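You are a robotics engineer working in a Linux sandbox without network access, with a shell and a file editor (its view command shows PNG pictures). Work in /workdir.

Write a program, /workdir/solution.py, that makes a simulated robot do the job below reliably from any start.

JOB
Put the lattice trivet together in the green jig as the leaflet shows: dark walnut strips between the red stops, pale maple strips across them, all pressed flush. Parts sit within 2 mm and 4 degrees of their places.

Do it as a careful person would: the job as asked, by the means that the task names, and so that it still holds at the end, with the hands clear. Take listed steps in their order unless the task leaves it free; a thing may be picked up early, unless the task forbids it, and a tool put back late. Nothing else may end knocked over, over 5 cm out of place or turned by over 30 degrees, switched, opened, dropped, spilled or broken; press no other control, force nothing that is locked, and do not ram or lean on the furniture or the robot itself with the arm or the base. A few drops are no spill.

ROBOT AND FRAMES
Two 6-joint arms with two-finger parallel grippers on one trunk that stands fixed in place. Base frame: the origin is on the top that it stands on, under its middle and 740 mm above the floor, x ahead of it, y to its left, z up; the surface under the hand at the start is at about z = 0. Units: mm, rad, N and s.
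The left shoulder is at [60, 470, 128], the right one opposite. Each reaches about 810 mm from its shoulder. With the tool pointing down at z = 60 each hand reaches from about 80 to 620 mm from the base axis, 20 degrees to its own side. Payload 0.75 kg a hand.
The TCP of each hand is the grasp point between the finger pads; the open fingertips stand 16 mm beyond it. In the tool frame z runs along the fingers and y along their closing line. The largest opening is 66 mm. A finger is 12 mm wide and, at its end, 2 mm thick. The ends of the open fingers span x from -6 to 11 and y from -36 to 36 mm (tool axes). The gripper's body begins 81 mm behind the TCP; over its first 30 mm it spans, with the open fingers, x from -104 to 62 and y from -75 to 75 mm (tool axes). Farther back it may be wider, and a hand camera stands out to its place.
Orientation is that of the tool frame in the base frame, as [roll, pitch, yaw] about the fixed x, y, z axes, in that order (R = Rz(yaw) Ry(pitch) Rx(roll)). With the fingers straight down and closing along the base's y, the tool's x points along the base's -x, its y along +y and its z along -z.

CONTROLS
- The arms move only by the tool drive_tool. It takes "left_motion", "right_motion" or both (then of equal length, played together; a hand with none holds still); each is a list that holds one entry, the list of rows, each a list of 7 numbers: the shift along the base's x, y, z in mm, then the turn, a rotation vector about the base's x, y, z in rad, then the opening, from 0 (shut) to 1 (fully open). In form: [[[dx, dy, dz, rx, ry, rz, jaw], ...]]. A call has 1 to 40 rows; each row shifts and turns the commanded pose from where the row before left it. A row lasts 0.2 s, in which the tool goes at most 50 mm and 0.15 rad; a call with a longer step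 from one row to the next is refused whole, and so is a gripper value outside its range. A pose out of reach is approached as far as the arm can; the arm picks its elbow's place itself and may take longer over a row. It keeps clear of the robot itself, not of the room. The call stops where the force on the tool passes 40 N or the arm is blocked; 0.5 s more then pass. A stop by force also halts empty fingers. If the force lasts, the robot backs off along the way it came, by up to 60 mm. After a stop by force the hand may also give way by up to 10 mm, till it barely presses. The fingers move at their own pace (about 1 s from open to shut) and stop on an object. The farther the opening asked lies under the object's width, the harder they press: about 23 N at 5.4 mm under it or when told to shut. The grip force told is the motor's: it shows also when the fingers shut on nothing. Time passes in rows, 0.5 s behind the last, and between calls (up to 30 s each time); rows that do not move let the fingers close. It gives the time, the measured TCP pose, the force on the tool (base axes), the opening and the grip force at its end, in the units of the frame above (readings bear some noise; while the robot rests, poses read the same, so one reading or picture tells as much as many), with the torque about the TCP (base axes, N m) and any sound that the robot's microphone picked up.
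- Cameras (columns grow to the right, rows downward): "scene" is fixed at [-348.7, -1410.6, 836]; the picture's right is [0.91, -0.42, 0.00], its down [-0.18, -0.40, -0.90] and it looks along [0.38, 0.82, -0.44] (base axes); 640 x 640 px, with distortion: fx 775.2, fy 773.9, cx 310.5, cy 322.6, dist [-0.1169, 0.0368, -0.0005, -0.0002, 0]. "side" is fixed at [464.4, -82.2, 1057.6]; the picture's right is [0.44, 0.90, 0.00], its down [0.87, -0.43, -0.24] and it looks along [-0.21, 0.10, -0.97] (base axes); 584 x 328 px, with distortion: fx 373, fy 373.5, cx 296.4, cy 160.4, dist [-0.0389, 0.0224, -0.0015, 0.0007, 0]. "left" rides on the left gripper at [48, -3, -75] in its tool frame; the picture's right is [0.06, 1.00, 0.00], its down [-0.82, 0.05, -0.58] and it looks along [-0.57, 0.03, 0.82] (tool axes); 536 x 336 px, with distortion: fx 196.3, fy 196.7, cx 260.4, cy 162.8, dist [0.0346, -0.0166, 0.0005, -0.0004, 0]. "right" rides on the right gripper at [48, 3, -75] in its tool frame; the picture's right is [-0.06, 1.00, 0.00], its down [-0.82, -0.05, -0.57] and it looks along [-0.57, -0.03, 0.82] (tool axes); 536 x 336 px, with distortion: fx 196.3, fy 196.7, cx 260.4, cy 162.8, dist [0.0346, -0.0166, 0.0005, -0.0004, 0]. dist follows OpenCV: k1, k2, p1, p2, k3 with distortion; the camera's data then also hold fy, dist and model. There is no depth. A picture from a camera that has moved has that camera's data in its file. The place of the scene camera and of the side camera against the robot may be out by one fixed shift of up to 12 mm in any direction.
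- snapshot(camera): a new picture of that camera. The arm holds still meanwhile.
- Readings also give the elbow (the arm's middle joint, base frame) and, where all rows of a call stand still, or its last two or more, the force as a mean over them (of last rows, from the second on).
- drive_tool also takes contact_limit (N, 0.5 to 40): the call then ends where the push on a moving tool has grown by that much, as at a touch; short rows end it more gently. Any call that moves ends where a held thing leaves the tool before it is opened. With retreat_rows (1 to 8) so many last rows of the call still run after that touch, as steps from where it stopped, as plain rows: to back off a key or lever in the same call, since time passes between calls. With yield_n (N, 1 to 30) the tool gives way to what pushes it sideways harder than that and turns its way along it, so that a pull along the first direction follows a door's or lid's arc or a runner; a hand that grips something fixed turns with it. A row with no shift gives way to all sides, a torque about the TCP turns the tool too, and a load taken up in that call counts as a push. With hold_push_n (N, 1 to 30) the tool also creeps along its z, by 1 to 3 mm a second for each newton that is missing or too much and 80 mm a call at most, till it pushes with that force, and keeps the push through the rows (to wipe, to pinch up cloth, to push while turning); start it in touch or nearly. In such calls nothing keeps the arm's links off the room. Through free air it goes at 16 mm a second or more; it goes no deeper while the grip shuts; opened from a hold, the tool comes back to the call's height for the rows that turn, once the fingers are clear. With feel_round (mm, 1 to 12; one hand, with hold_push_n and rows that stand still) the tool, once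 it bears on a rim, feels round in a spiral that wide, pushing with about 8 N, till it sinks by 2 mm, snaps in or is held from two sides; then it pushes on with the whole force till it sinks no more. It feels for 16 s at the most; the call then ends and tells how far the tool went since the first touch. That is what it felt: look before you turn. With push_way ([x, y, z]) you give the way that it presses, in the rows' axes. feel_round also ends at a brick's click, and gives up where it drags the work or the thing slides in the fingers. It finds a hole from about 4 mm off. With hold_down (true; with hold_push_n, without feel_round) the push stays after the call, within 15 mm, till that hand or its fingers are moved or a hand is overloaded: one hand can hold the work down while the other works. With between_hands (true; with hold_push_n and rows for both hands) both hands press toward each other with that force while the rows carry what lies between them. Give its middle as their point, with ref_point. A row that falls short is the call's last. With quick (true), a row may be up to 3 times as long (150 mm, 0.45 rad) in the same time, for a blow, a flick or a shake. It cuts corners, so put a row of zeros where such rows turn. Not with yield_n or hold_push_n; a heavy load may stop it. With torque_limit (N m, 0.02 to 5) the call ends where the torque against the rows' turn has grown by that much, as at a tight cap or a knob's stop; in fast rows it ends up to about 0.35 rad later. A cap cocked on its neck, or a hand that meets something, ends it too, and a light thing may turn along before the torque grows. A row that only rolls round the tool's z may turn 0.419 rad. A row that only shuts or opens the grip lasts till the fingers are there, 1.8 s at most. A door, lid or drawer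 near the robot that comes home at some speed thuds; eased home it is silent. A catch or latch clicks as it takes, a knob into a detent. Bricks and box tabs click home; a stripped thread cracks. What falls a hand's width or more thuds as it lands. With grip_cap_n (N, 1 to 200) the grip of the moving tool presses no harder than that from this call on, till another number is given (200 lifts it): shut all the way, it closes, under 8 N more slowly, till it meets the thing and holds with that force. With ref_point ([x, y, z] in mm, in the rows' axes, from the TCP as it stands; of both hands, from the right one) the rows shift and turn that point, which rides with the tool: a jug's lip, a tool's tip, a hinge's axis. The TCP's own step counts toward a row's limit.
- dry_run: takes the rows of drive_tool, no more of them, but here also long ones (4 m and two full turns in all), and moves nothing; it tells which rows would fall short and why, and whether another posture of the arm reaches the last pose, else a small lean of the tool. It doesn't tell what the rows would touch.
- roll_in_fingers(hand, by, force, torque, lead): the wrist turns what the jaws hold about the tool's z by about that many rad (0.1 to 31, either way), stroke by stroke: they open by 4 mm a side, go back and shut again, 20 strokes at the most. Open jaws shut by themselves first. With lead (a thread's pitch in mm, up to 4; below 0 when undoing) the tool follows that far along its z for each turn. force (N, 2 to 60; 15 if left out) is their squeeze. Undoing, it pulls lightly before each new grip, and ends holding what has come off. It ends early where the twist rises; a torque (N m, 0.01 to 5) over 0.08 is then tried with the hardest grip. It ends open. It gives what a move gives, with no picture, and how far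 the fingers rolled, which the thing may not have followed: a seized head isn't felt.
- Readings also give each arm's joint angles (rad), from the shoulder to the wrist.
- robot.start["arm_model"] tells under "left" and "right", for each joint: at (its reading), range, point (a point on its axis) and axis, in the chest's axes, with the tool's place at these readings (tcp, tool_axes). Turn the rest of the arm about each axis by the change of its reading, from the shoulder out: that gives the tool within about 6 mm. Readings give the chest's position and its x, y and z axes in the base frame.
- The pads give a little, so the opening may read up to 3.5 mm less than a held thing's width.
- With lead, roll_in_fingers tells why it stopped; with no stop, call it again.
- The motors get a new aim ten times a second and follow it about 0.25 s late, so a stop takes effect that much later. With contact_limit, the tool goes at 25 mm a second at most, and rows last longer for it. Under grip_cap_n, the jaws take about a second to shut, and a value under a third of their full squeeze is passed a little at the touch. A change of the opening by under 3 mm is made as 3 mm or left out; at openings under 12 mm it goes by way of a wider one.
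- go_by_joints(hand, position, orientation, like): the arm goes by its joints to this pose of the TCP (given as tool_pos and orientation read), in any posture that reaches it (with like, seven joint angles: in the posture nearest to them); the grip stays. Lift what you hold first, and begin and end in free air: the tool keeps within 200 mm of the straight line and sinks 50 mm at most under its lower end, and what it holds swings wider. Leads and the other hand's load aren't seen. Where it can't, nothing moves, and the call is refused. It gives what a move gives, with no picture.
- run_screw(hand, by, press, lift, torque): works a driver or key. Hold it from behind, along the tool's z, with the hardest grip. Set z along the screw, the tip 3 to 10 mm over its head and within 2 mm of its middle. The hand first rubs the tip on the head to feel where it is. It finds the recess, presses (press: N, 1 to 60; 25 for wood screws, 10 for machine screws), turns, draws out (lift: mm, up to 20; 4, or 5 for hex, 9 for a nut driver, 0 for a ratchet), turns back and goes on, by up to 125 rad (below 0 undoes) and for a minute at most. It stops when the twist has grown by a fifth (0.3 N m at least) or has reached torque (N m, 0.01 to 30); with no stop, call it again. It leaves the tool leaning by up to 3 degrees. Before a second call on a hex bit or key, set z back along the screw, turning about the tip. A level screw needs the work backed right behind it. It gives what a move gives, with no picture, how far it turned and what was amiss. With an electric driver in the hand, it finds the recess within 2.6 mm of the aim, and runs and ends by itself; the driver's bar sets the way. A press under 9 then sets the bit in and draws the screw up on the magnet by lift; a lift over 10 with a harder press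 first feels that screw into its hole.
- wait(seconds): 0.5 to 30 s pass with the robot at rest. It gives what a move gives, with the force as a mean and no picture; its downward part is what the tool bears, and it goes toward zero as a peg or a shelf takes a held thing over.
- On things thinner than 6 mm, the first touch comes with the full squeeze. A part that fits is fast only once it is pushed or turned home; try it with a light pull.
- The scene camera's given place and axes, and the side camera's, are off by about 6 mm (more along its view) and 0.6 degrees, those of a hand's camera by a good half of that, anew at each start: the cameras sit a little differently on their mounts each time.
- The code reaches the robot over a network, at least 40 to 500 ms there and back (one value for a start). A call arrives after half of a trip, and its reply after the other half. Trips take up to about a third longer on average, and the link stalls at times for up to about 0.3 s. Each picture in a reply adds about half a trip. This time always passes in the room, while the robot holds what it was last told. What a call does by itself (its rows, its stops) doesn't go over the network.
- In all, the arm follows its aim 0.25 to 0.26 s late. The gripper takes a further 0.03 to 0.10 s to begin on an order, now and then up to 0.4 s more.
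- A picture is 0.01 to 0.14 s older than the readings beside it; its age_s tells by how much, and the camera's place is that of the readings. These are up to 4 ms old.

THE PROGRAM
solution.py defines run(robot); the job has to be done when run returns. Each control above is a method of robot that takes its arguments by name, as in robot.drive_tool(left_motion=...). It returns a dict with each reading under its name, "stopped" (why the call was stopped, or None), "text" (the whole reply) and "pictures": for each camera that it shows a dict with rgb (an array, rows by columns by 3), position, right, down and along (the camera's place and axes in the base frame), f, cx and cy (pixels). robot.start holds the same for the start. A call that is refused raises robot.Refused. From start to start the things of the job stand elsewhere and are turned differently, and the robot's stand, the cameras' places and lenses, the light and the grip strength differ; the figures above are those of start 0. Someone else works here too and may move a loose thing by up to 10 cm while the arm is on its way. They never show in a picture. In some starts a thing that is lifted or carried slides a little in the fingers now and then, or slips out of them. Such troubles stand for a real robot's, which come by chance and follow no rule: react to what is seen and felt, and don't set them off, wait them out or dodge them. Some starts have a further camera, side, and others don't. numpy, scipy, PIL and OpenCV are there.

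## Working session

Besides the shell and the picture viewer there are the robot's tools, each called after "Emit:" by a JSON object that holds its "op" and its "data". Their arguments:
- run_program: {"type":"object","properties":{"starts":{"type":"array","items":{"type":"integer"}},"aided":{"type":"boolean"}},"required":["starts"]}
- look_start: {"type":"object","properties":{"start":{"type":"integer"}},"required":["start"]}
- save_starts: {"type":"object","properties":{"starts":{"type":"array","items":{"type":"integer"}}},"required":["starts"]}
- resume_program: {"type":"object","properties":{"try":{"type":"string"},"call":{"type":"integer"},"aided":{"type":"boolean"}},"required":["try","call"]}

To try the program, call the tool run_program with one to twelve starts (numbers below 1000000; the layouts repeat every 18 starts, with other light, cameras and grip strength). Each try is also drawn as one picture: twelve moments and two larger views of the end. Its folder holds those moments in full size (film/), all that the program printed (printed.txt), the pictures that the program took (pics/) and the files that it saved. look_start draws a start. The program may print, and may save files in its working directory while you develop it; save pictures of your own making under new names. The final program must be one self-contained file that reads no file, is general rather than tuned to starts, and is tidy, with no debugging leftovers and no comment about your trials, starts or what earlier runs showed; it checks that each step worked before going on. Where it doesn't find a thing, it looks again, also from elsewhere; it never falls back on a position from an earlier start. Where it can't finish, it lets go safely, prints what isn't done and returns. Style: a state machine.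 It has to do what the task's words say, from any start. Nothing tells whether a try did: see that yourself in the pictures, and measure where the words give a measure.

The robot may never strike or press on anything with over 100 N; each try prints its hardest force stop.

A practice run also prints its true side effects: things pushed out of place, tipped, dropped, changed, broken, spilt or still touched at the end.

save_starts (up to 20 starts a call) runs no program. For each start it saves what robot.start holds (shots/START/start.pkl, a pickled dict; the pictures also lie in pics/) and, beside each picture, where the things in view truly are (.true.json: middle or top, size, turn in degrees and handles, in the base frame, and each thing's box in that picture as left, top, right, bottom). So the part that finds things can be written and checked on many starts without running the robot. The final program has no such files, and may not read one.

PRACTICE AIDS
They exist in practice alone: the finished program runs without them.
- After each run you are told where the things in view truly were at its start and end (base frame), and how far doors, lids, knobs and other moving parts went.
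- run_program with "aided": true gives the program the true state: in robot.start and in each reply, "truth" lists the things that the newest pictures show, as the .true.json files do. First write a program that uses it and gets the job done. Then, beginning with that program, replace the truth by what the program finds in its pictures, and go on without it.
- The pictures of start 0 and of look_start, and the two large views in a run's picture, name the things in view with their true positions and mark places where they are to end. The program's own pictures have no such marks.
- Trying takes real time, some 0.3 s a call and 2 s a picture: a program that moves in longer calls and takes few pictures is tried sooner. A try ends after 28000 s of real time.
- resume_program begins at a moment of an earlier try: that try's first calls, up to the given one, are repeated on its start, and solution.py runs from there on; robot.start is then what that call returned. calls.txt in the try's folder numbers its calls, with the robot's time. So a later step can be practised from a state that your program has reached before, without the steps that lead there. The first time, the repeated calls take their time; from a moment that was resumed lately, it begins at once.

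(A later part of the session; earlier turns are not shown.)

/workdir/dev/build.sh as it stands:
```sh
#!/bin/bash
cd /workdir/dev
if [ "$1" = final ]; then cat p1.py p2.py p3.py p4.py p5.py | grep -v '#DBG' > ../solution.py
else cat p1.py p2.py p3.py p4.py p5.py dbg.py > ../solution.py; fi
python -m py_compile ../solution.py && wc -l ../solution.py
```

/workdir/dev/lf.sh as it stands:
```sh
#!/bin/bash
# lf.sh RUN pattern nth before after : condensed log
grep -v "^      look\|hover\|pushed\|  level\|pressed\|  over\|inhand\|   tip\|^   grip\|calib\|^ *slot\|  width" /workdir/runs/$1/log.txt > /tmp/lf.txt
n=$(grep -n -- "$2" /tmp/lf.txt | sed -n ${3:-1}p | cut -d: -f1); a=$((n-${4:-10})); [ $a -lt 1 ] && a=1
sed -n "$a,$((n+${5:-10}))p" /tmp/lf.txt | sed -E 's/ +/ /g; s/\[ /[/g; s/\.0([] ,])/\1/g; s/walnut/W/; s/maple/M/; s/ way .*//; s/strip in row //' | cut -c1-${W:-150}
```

View /workdir/runs/032_start308/film.png

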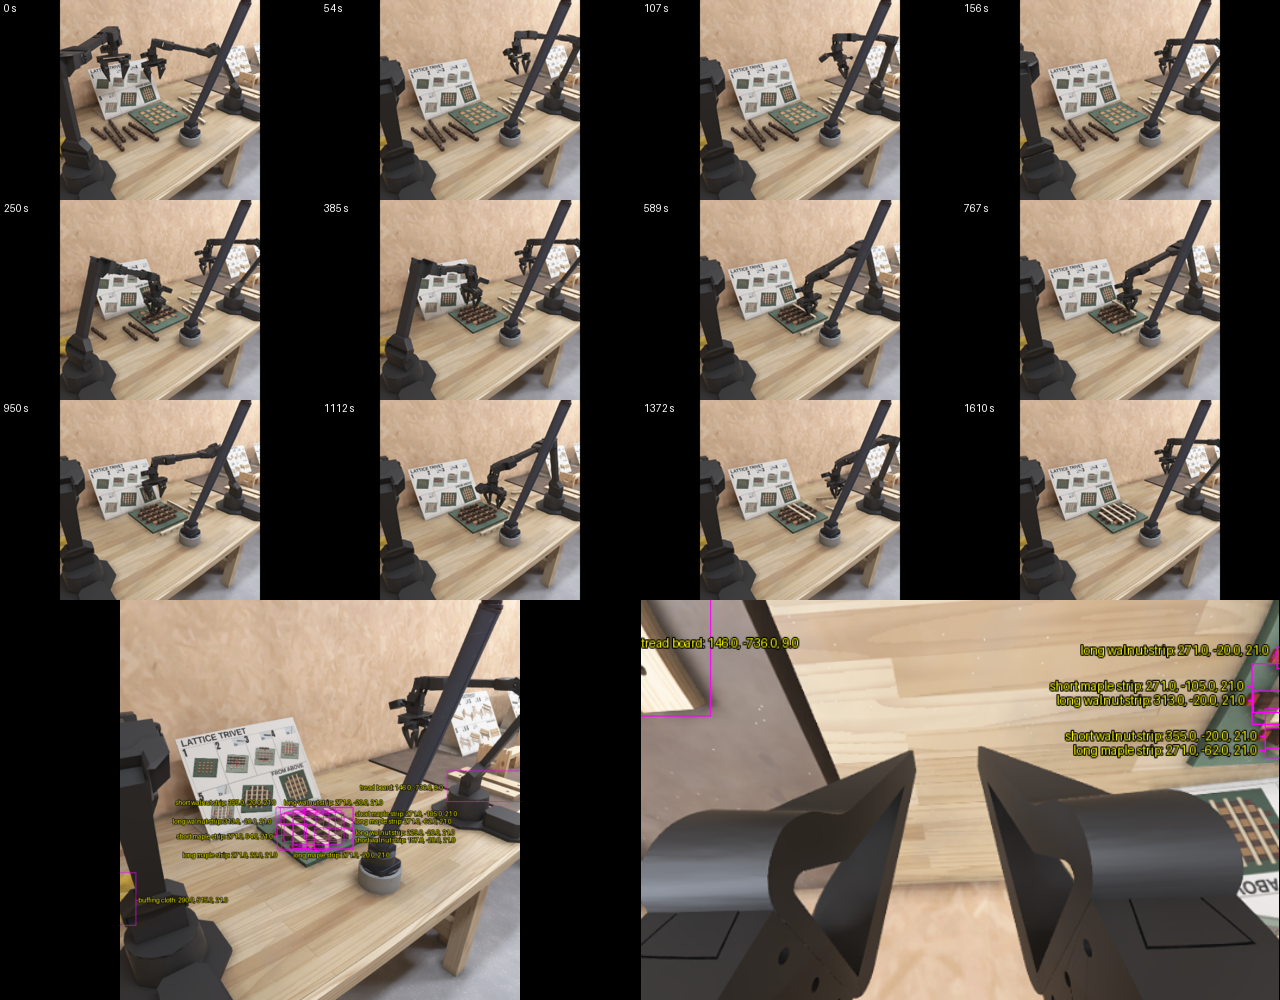

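```bash
cd /workdir; for r in $(grep -l "row +2 is not in its place" runs/02[67]*/printed.txt | cut -d/ -f2); do echo "#### $r"; W=135 dev/lf.sh $r "row +2 is not in its place" 1 24 0 | grep -v "check long\|grip \|== PLAN\|== GRIP" | sed 's/ like / l /; s/ sup / s /; s/truth/T/' | tail -15; done
```

```text
#### 026_start43
 check short W -2 [-0.1 -0.4 -1.4 -0.1 -0.6 -0.4]
 check short W +2 None
 check short W +2 [0.1 -2.6 1.4 0.1 -3. 1.1]
 check short W +2 [0.6 -2.5 0.7 0.6 -3.1 1. ]
 check short W +2 None
The long W -1 is not in its place.
== PRESS t=589 pic=78
== CHECK t=617.9 pic=80
 check short W +2 [0.7 -1.7 1.8 0.7 -3.2 1. ]
== CHECK t=620.5 pic=81
 check short W +2 [0.4 -4. -0.7 0.4 -4.5 -0.2]
 check short W +2 None
 check short W +2 [-0.3 -3.1 1.6 -0.3 -2.6 4.1]
 check short W +2 [0.6 -2.5 2.7 0.6 -3.3 1.5]
The short W +2 is not in its place.
#### 026_start46
 held M 208 [274.3 -163.1 49. ] 0.7 s 0.99 134 roll 0 l 0 [1, 0] T 208 [277, -160, 49] 0 tilt 4 [39, 59]
 move right 8.4 None [274.3 -163.1 49. ] 0.7 [269.3 -286.7 9. ] 0.3 [-56.9 0. 10.9] roll 0
The strip has shifted in the fingers.
== CARRY t=628.4 pic=71
== SET_ASIDE t=635.3 pic=71
== CHECK t=645.3 pic=71
 check short W -2 None
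 check short W +2 [0.2 -1.8 0.1 0.2 -1.3 0.1]
 check short W +2 [0.7 -2.6 -1.1 0.7 -1.8 -0.8]
 check short W -2 [0.1 -0.6 0.1 0.1 -0.4 -0.7]
== CHECK t=655.3 pic=73
 check short W +2 [-0.1 -2.2 -0.4 -0.1 -2. -0.3]
 check short W +2 [-0.1 0.1 -3.3 -0.1 -0.1 -2.5]
 check short W +2 [0.2 -1.7 -0.5 0.2 -1.9 -1.3]
The short W +2 is not in its place.
#### 026_start51
== CARRY t=605.4 pic=80
== SET_ASIDE t=611.4 pic=80
== CHECK t=619.5 pic=80
 check short W -2 None
 check short W +2 [-0.1 -3.4 -0.2 -0.3 -3.9 6.2]
 check short W +2 [-0.3 -2. 1. -0.5 -2.2 7.1]
 check short W -2 [-0.1 -0.1 -0.6 -0.1 -0.2 -0. ]
 check short W +2 None
 check short W +2 [0.5 -2.2 0.7 0.4 -8.5 1.2]
== CHECK t=647.7 pic=84
 check short W +2 None
 check short W +2 [-1.2 -2.9 1.1 -1.4 -10.2 0.3]
 check short W +2 [0.4 -3.3 -0.2 0.2 -10.1 0.3]
 check short W +2 None
The short W +2 is not in its place.
#### 027_start109
== SEAT t=434.7 pic=57
 held W 124 [456.1 -24.6 29.1] -89.9 s 0.96 100 roll 0 l 0 [1, 1] T 124 [455, -24, 30] -90 tilt 0 [21, 39]
 held W 124 [456.6 -19.5 20.1] -89.9 s 0.86 77 roll 0 l 0 [0, 1] T 124 [456, -19, 21] -90 tilt 0 [12, 30]
 down 3 [-0. 0.9 -1.3 -0. 0.1 -0.5] F [-6.1 6.6 4. ]
== PRESS t=447.2 pic=59
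== CHECK t=466.9 pic=60
 check short W -2 [-0.1 0.3 -0.7 -0.1 -0.5 0.1]
 check short W +2 [-0.2 -1.7 1.6 -0.2 -1.1 2. ]
 check short W +2 None
== CHECK t=478.2 pic=62
 check short W +2 [-0.3 -3.1 -0.1 -0.3 -3.2 -0.2]
 check short W +2 None
 check short W +2 [0.3 -3.2 -0.9 0.3 -3.2 0.2]
 check short W +2 [-0. -1.7 2.6 -0. -1.4 3.3]
The short W +2 is not in its place.
```

```bash
cd /workdir; for r in 026_start43 026_start46 026_start51 027_start109; do echo "#### $r"; n=$(grep -n "row +2 is not in its place" runs/$r/log.txt | head -1 | cut -d: -f1); head -$n runs/$r/log.txt | grep "slot3+2\|^      look\|pressed\|  over\|== PRESS\|down 3" | tail -22 | grep -B1 "slot3+2\|pressed\|down" | grep -v '^--' | sed -E 's/ +/ /g; s/\[ /[/g; s/\.0([] ,])/\1/g; s/walnut/W/; s/ like / l /; s/ sup / s /; s/truth/T/; s/ err.*//; s/\[\(.*//' | cut -c1-125 | tail -12; done
```

```text
#### 026_start43
 pressed [0.7 -2.3 1.5] F [0.3 0.1 10.2]
 look 81 left 
 slot3+2 W 124 [462.3 30.1 22.4] 89.3 s 1 35 roll 0 l 0.63 [0, 0] T 124 [459, 30, 21] -90 tilt 0 [12, 30]
 look 82 left 
 slot3+2 W 124 [464.1 29.8 20.6] 89.7 s 0.98 72 roll 0 l 0.88 [1, 0] T 124 [459, 30, 21] -90 tilt 0 [12, 30]
 look 83 left 
 slot3+2 W 124 [459.9 29.6 19.4] 90 s 0.46 13 roll 0 l 0.07 [0, 0] T 124 [459, 30, 21] -90 tilt 0 [12, 30]
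 slot3+2 W 124 [459.7 30. 20.5] 89.3 s 0.56 15 roll 0 l 0.12 [0, 0] T 124 [459, 30, 21] -90 tilt 0 [12, 30]
 look 84 left 
 slot3+2 W 124 [462.8 29.1 23.8] 90.2 s 0.98 53 roll 0 l 0.79 [0, 0] T 124 [459, 30, 21] -90 tilt 0 [12, 30]
 look 85 left 
 slot3+2 W 124 [462.8 30. 23.1] 89.6 s 0.99 79 roll 0 l 0.72 [0, 1] T 124 [459, 30, 21] -90 tilt 0 [12, 30]
#### 026_start46
 look 72 right 
 slot3+2 W 124 [353.9 -121. 21.1] 90.6 s 1 69 roll 0 l 0.72 [1, 1] T 124 [357, -120, 21] -90 tilt 0 [12, 30]
 look 73 right 
 slot3+2 W 124 [353.6 -121.2 21.3] 90.4 s 1 28 roll 0 l 0 [0, 1] T 124 [357, -120, 21] -90 tilt 0 [12, 30]
 slot3+2 W 124 [354.6 -120.5 20.1] 90.7 s 1 28 roll 0 l 0.8 [0, 1] T 124 [357, -120, 21] -90 tilt 0 [12, 30]
 look 74 right 
 slot3+2 W 124 [354.4 -121.3 20.7] 90.4 s 0.95 123 roll 0 l 0.82 [0, 1] T 124 [357, -120, 21] -90 tilt 0 [12, 30]
 look 75 right 
 slot3+2 W 124 [352.4 -121.3 18.1] 90.3 s 0.84 63 roll 0 l 0.78 [0, 0] T 124 [357, -120, 21] -90 tilt 0 [12, 30]
 look 76 right 
 slot3+2 W 124 [354.2 -121.1 20.1] 90.2 s 0.94 118 roll 0 l 0.99 [0, 0] T 124 [357, -120, 21] -90 tilt 0 [12, 30]
#### 026_start51
 look 85 right 
 slot3+2 W 124 [355.5 -68.2 19.9] 91.1 s 0.64 63 roll 0 l 0.4 [0, 0] T 124 [362, -70, 21] -93 tilt 0 [12, 30]
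 slot3+2 W 124 [355.5 -68.2 19.9] 91 s 0.62 61 roll 0 l 0.4 [0, 0] T 124 [362, -70, 21] -93 tilt 0 [12, 30]
 look 86 right 
 slot3+2 W 124 [354.9 -68.6 19.6] 90.7 s 0.39 105 roll 0 l 0.31 [0, 0] T 124 [362, -70, 21] -93 tilt 0 [12, 30]
 slot3+2 W 124 [362. -69.6 21.7] 87.7 s 0.99 123 roll 0 l 0.89 [0, 1] T 124 [362, -70, 21] -93 tilt 0 [12, 30]
 look 87 right 
 slot3+2 W 124 [354. -68.4 20.1] 91 s 0.37 116 roll 0 l 0 [1, 0] T 124 [362, -70, 21] -93 tilt 0 [12, 30]
 slot3+2 W 124 [362.1 -68. 21.1] 87.9 s 0.96 72 roll 0 l 0.94 [1, 0] T 124 [362, -70, 21] -93 tilt 0 [12, 30]
 look 88 left 
 slot3+2 W 124 [355.5 -68.2 19.1] 91.3 s 0.34 40 roll 0 l 0.77 [0, 0] T 124 [362, -70, 21] -93 tilt 0 [12, 30]
 slot3+2 W 124 [361.7 -68.3 21.1] 88.2 s 1 41 roll 0 l 0 [1, 0] T 124 [362, -70, 21] -93 tilt 0 [12, 30]
#### 027_start109
 look 62 right 
 slot3+2 W 124 [456.1 -19.5 21. ] 90.4 s 0 0 roll 0 l 0 [0, 0] T 124 [458, -20, 21] -90 tilt 0 [12, 30]
 slot3+2 W 124 [456.1 -19.5 21. ] 90.4 s 0 0 roll 0 l 0 [0, 0] T 124 [458, -20, 21] -90 tilt 0 [12, 30]
 look 63 right 
 slot3+2 W 124 [459.2 -19.9 20.9] 90.4 s 1 72 roll 0 l 0.9 [0, 1] T 124 [458, -20, 21] -90 tilt 0 [12, 30]
 look 64 right 
 slot3+2 W 124 [456. -19.6 19.9] 90.4 s 0.51 12 roll 0 l 0 [0, 0] T 124 [458, -20, 21] -90 tilt 0 [12, 30]
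 slot3+2 W 124 [456.2 -20.5 21.3] 90.4 s 0.44 11 roll 0 l 0 [0, 0] T 124 [458, -20, 21] -90 tilt 0 [12, 30]
 look 65 left 
 slot3+2 W 124 [459.2 -19.2 20.6] 90.4 s 1 62 roll 0 l 0.86 [1, 0] T 124 [458, -20, 21] -90 tilt 0 [12, 30]
 look 66 right 
 slot3+2 W 124 [457.6 -19.6 23.9] 90.6 s 0.84 60 roll 0 l 0.68 [1, 0] T 124 [458, -20, 21] -90 tilt 0 [12, 30]
```

```bash
cd /workdir; dev/build.sh
ls runs/032_start308/pics | sed -n '120,130p' | tr '\n' ' '; awk '$4=="snapshot"{printf "%s:%d ", $1,$2}' runs/032_start308/calls.txt | cut -c1-1200
```

```text
1963 ../solution.py
199_left.png 203_left.json 203_left.png 205_left.json 205_left.png 211_left.json 211_left.png 214_left.json 214_left.png 220_left.json 220_left.png 5:10 8:13 11:19 14:23 19:33 22:37 25:43 28:47 31:51 36:60 39:69 42:77 47:88 50:95 53:101 56:106 59:111 62:117 65:121 68:125 71:130 74:137 79:145 82:150 85:156 88:160 91:165 94:168 98:176 100:179 105:190 108:197 112:203 118:210 122:217 124:220 129:232 132:238 136:244 142:252 146:259 148:262 153:276 156:282 160:288 166:296 170:302 172:305 177:317 180:323 185:331 191:339 195:346 197:348 202:361 205:367 210:375 216:384 219:388 225:397 227:400 232:409 235:413 244:428 247:432 256:448 259:452 266:462 269:466 275:476 278:480 283:488 286:491 293:502 307:531 310:537 313:543 317:550 319:553 324:562 327:566 333:576 336:580 343:591 346:595 353:605 356:610 363:620 366:624 373:635 376:639 383:650 397:671 400:674 403:676 406:682 410:689 412:692 417:699 420:704 427:715 430:719 437:729 440:733 445:741 448:745 453:753 456:756 461:764 464:768 471:778 485:800 488:802 491:805 494:811 497:817 501:828 503:830 508:838 511:843 518:853 521:857 528:868 531:872 538:883 541:886 549:899 552:903 559:914 562:918 569:928 583:950 586:953 589:955 592:961 595:967 600:979 602:982 607:990 610:994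 618:1007 621:1011 628:1022 631:1026 638:1036 641:1040 648:1051 651:1055 658:1065 661:1069 668:1080 682:1101 685:1104 688:1106
```

Emit:
{"op": "run_program", "data": {"starts": [308,311], "aided": true}}

```text
start 308: the program ran to its end; ended at 1101 s after 654 calls; force stops 0; side effects: none; picture: runs/033_start308/film.png
truly, at the start (base frame, mm): long walnut strip middle [188.0, 138.0, 9.0], turned 10.0 degrees; long walnut strip middle [276.0, 240.0, 9.0], turned -5.0 degrees; long walnut strip middle [226.0, 282.0, 9.0], turned -1.0 degrees; short walnut strip middle [212.0, 198.0, 9.0], turned 1.0 degrees; short walnut strip middle [304.0, 324.0, 9.0], turned 11.0 degrees; long maple strip middle [143.0, -183.0, 9.0], turned -10.0 degrees; long maple strip middle [267.0, -279.0, 9.0], turned 0.0 degrees; long maple strip middle [208.0, -340.0, 9.0], turned 0.0 degrees; short maple strip middle [175.0, -237.0, 9.0], turned -6.0 degrees; short maple strip middle [340.0, -470.0, 9.0], turned -120.0 degrees; leaflet middle [517.0, 42.0, 133.0], turned -86.0 degrees; buffing cloth middle [290.0, 515.0, 21.0], its own corners [[301.0, 512.0, 1.0], [313.0, 589.0, 1.0], [217.0, 529.0, 1.0], [255.0, 395.0, 10.0]], 19% lying open
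truly, at the end (base frame, mm): long walnut strip middle [313.0, -20.0, 21.0], turned -90.0 degrees; long walnut strip middle [271.0, -20.0, 21.0], turned -90.0 degrees; long walnut strip middle [229.0, -20.0, 21.0], turned -90.0 degrees; short walnut strip middle [187.0, -20.0, 21.0], turned -90.0 degrees; short walnut strip middle [355.0, -20.0, 21.0], turned -90.0 degrees; long maple strip middle [271.0, -62.0, 21.0], turned 0.0 degrees; long maple strip middle [270.0, -20.0, 21.0], turned 0.0 degrees; long maple strip middle [271.0, 22.0, 21.0], turned -180.0 degrees; short maple strip middle [271.0, -104.0, 21.0], turned 0.0 degrees; short maple strip middle [270.0, 64.0, 21.0], turned 180.0 degrees; buffing cloth middle [290.0, 515.0, 21.0], its own corners [[301.0, 512.0, 1.0], [313.0, 589.0, 1.0], [217.0, 529.0, 1.0], [255.0, 395.0, 10.0]], 19% lying open; tread board middle [146.0, -736.0, 9.0], turned -1.0 degrees
The strip no longer lies as it did.
The long maple strip in row -1 does not go in.
The long maple strip in row -1 does not go in.
All ten strips lie flush in their places.

start 311: the program ran to its end; ended at 1180 s after 824 calls; force stops 0; side effects: none; picture: runs/033_start311/film.png
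truly, at the start (base frame, mm): long walnut strip middle [384.0, 206.0, 9.0], turned 177.0 degrees; long walnut strip middle [360.0, 293.0, 9.0], turned 1.0 degrees; long walnut strip middle [428.0, 348.0, 9.0], turned 0.0 degrees; short walnut strip middle [334.0, 257.0, 9.0], turned -4.0 degrees; short walnut strip middle [433.0, 434.0, 9.0], turned 10.0 degrees; long maple strip middle [367.0, -134.0, 9.0], turned 0.0 degrees; long maple strip middle [381.0, -220.0, 9.0], turned -4.0 degrees; long maple strip middle [348.0, -301.0, 9.0], turned -4.0 degrees; short maple strip middle [457.0, -181.0, 9.0], turned 0.0 degrees; short maple strip middle [363.0, -406.0, 9.0], turned -24.0 degrees; leaflet middle [627.0, 73.0, 133.0], turned -91.0 degrees; buffing cloth middle [390.0, 565.0, 21.0], its own corners [[401.0, 562.0, 1.0], [413.0, 639.0, 1.0], [317.0, 579.0, 1.0], [355.0, 445.0, 10.0]], 19% lying open
truly, at the end (base frame, mm): long walnut strip middle [329.0, 30.0, 21.0], turned 90.0 degrees; long walnut strip middle [371.0, 30.0, 21.0], turned -90.0 degrees; long walnut strip middle [413.0, 30.0, 21.0], turned -90.0 degrees; short walnut strip middle [287.0, 30.0, 21.0], turned -90.0 degrees; short walnut strip middle [455.0, 30.0, 21.0], turned -90.0 degrees; long maple strip middle [371.0, -12.0, 21.0], turned 0.0 degrees; long maple strip middle [371.0, 72.0, 21.0], turned 180.0 degrees; long maple strip middle [371.0, 30.0, 21.0], turned 180.0 degrees; short maple strip middle [371.0, -54.0, 21.0], turned 0.0 degrees; short maple strip middle [371.0, 115.0, 21.0], turned 180.0 degrees; buffing cloth middle [390.0, 565.0, 21.0], its own corners [[401.0, 562.0, 1.0], [413.0, 639.0, 1.0], [317.0, 579.0, 1.0], [355.0, 445.0, 10.0]], 19% lying open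; tread board middle [246.0, -686.0, 9.0], turned -1.0 degrees; leg board middle [301.0, -855.0, 60.0], turned -92.0 degrees
The strip has shifted in the fingers.
The long maple strip in row -1 does not go in.
The short walnut strip in row -2 is not in its place.
The strip has shifted in the fingers.
CARRY: stopped in row 7 (left hand): the held thing left the tool; the commanded pose is now the measured one
The strip has shifted in the fingers.
The strip has shifted in the fingers.
The strip has shifted in the fingers.
All ten strips lie flush in their places.
```

```bash
cd /workdir; n=$(grep -n "does not go in" runs/033_start308/log.txt | head -1 | cut -d: -f1); head -$n runs/033_start308/log.txt | tail -92 | head -52 | sed -E 's/ +/ /g; s/\[ /[/g; s/\.0([] ,])/\1/g; s/walnut/W/; s/maple/M/; s/ like / l /; s/ sup / s /; s/truth/T/; s/ way .*//' | cut -c1-150; grep "calib right" runs/033_start308/log.txt | tail -1
```

```text
 grip M 208 [145.4 -184.7 7.1] -9.6 s 1 176 roll 0 l 0.94 [1, 1] T 208 [143, -183, 9] -10 tilt 0 [0, 18]
 grip [145.4 -184.7 7.1] [19. -2.6 -77.6 0.5 0.2 -0.2]
 look 65 right [] err [0. 0. 0. 0. 0. 0.]
 grip M 208 [144. -184.9 7.5] -9.3 s 1 176 roll 0 l 0.93 [1, 1] T 208 [143, -183, 9] -10 tilt 0 [0, 18]
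 grip [144. -184.9 7.5] [-0.1 0.7 -24.4 -0.4 -0.7 0.1]
 width 13.2 [0. -0.5 0.4 -0.2 -0.1 0.3]
== CARRY t=457.3 pic=65
 look 66 right [(179, 0.98), (77, 0.91), (46, 0.93)] err [-0. 0.6 0.1 -0.1 -0.3 -0.3]
 held M 208 [274.7 -158.6 68.3] -0.3 s 0.94 180 roll 0 l 0 [1, 1] T 208 [272, -156, 70] 0 tilt 1 [61, 80]
 inhand [-1.3 -0.2 0.4 -0.5 -0.1 0. ]
== SEAT t=465.4 pic=66
 look 67 right [(142, 0.97), (51, 0.96), (49, 0.78)] err [0.4 0. -0. -0.2 -0.2 -0.2]
 held M 208 [277.3 -64. 50.3] 0.5 s 1 177 roll 0 l 0 [1, 1] T 208 [276, -62, 52] 0 tilt 1 [42, 62]
 inhand [1.2 0.1 -0.5 -0.1 -0. -0. ]
 hover [0.1 -0.2 -0.9 0.1 0.3 -0.8]
 level 14 [0.2 0.3 13.6 0.2 -0.7 13.4] F [0.2 -0.1 2.9]
 level 5 [0.2 0.5 5. 0.2 0.6 4.9] F [0.3 2. 3.3]
 pushed [-0.2 -1. 0.8 -0.2 -1. 0.2] F [-1.3 -1.6 3.8]
 pushed [-0.3 -0.4 -2.1 -0.3 -0.3 -2.5] F [-0.5 -1.2 7.7]
 pushed [-0.2 -0.6 -2.5 -0.2 -0.1 -2.5] F [-0.9 -2.6 17. ]
 look 68 right [(96, 0.99), (55, 0.82), (20, 0.73)] err [1.2 0.2 0.3 -0.4 0. -0.3]
 held M 208 [272.3 -63.9 22.1] 0.4 s 0.94 127 roll -1 l 0 [0, 1] T 208 [271, -62, 21] 0 tilt 1 [12, 30]
 inhand [-0. -0.2 -3.2 -0. -2.6 0.1]
 down 4 [0.2 -0.3 -3.3 -0. 0.4 5.4] F [-0.9 -2.6 17. ]
 look 69 right [(149, 0.97), (48, 1.0), (51, 0.9)] err [0.4 0.5 0.6 -0.2 -0.1 -0.1]
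 held M 208 [277.4 -63.6 48.6] 0.3 s 0.99 180 roll 0 l 0 [1, 1] T 208 [276, -62, 50] 0 tilt 3 [36, 63]
 inhand [0.1 -0.2 2.2 -0.2 2.1 0.1]
 hover [-0.2 0.3 0.2 -0.2 -0. 0.7]
 level 14 [0.2 -0.3 13.6 0.2 0.1 13.9] F [-0.9 0.7 2.5]
 level 5 [0.3 0.2 4.5 0.3 -0.1 4.7] F [0.2 0.9 1.8]
 pushed [-0.2 -0.7 1.4 -0.2 -0.9 1.5] F [-0.2 1.8 5.3]
 pushed [-0.3 -0. -1.2 -0.3 -0.2 -1.1] F [0.7 5.5 9.4]
 pushed [-0.4 -0. -1.4 -0.4 -0.1 -0.9] F [1.1 0.6 18.3]
 look 70 right [(98, 0.99), (55, 0.8)] err [1.2 0.2 0.2 -0.4 0.1 -0.3]
 held M 208 [272.3 -63.9 22.3] 0.3 s 0.94 133 roll -1 l 0 [0, 1] T 208 [271, -62, 21] 0 tilt 0 [12, 30]
 inhand [0. 0.3 -2.8 0. -2.3 -0.2]
 down 4 [0.1 -0.2 -2.9 -0. 0.2 5.5] F [1.1 0.6 18.3]
 look 71 right [(143, 0.97), (49, 0.96), (51, 0.88)] err [0.5 0.3 0.3 -0.2 -0.1 -0.1]
 held M 208 [278.2 -63.8 47.8] 0.3 s 0.99 179 roll 0 l 0 [1, 1] T 208 [277, -62, 49] 0 tilt 2 [36, 62]
 inhand [-0.1 -0.2 2.5 -0. 2.1 0.1]
 hover [0.2 -0.3 0.8 0.2 -1.2 1.4]
 hover [-0.5 0.4 -0.1 -0.5 0.4 -0. ]
 level 14 [0.8 -0. 14. 0.8 -0. 13.6] F [0. 0.7 2.5]
 level 5 [0.5 0.6 7. 0.5 0.6 7.3] F [0.6 0.5 5.2]
 pushed [-0.1 -0.9 1.7 -0.1 -0.3 1.5] F [-0.8 0.2 3.2]
 pushed [-0. -0.6 -1.3 -0. 0.2 -1.5] F [-0.5 -0.1 7.7]
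 pushed [-0. -0.6 -1.4 -0. 0.2 -1.6] F [-0.1 2.1 18.7]
 look 72 right [(98, 0.99), (55, 0.82)] err [0.8 0.5 0.5 -0.4 0.1 -0.3]
 held M 208 [272.3 -63.8 22.5] 0.4 s 0.94 134 roll -1 l 0 [0, 1] T 208 [271, -62, 21] 0 tilt 1 [12, 30]
 inhand [0.1 0.2 -3.1 0. -2.4 -0.1]
 down 4 [0.2 -0.2 -2.6 0. 0.6 5.5] F [-0.1 2.1 18.7]
 look 73 right [(145, 0.97), (48, 0.96), (51, 0.87)] err [0.2 0.5 0.2 -0.2 -0.2 -0.1]
   calib right 4 [ 1.3  0.4  0.2 -3.8 -0.9  1. ] [272.1 -21.9  12. ] 0.2
```

```bash
cd /workdir; ls; ls dev; wc -l dev/p?.py dev/v32/solution.py; for i in 1 2 3 4 5; do cmp dev/p$i.py dev/v32/p$i.py; done
```

```text
__pycache__
dev
pics
runs
shots
solution.py
start0
tmp
an1.py
askew.pkl
build.sh
cal0.py
cal1.py
cases.pkl
crop.py
dbg.py
ed.py
fallen_cases.pkl
fing.pkl
fing.py
jigobs.pkl
kin.py
lf.sh
lg.sh
old
old21
old28
p1.py
p2.py
p3.py
p4.py
p5.py
probe1.py
probe2.py
probe3.py
sh.py
t1.py
t10.py
t11.py
t12.py
t13.py
t2.py
t20.py
t21.py
t22.py
t23.py
t24.py
t25.py
t26.py
t27.py
t28.py
t29.py
t3.py
t30.py
t31.py
t32.py
t33.py
t34.py
t35.py
t36.py
t37.py
t38.py
t39.py
t4.py
t40.py
t41.py
t42.py
t43.py
t44.py
t45.py
t46.py
t47.py
t48.py
t49.py
t5.py
t6.py
t7.py
t8.py
t9.py
tips.sh
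tr.py
unused.py
util.py
v32
zoom.py
    96 dev/p1.py
   635 dev/p2.py
   243 dev/p3.py
   190 dev/p4.py
   697 dev/p5.py
  1838 dev/v32/solution.py
  3699 total
```

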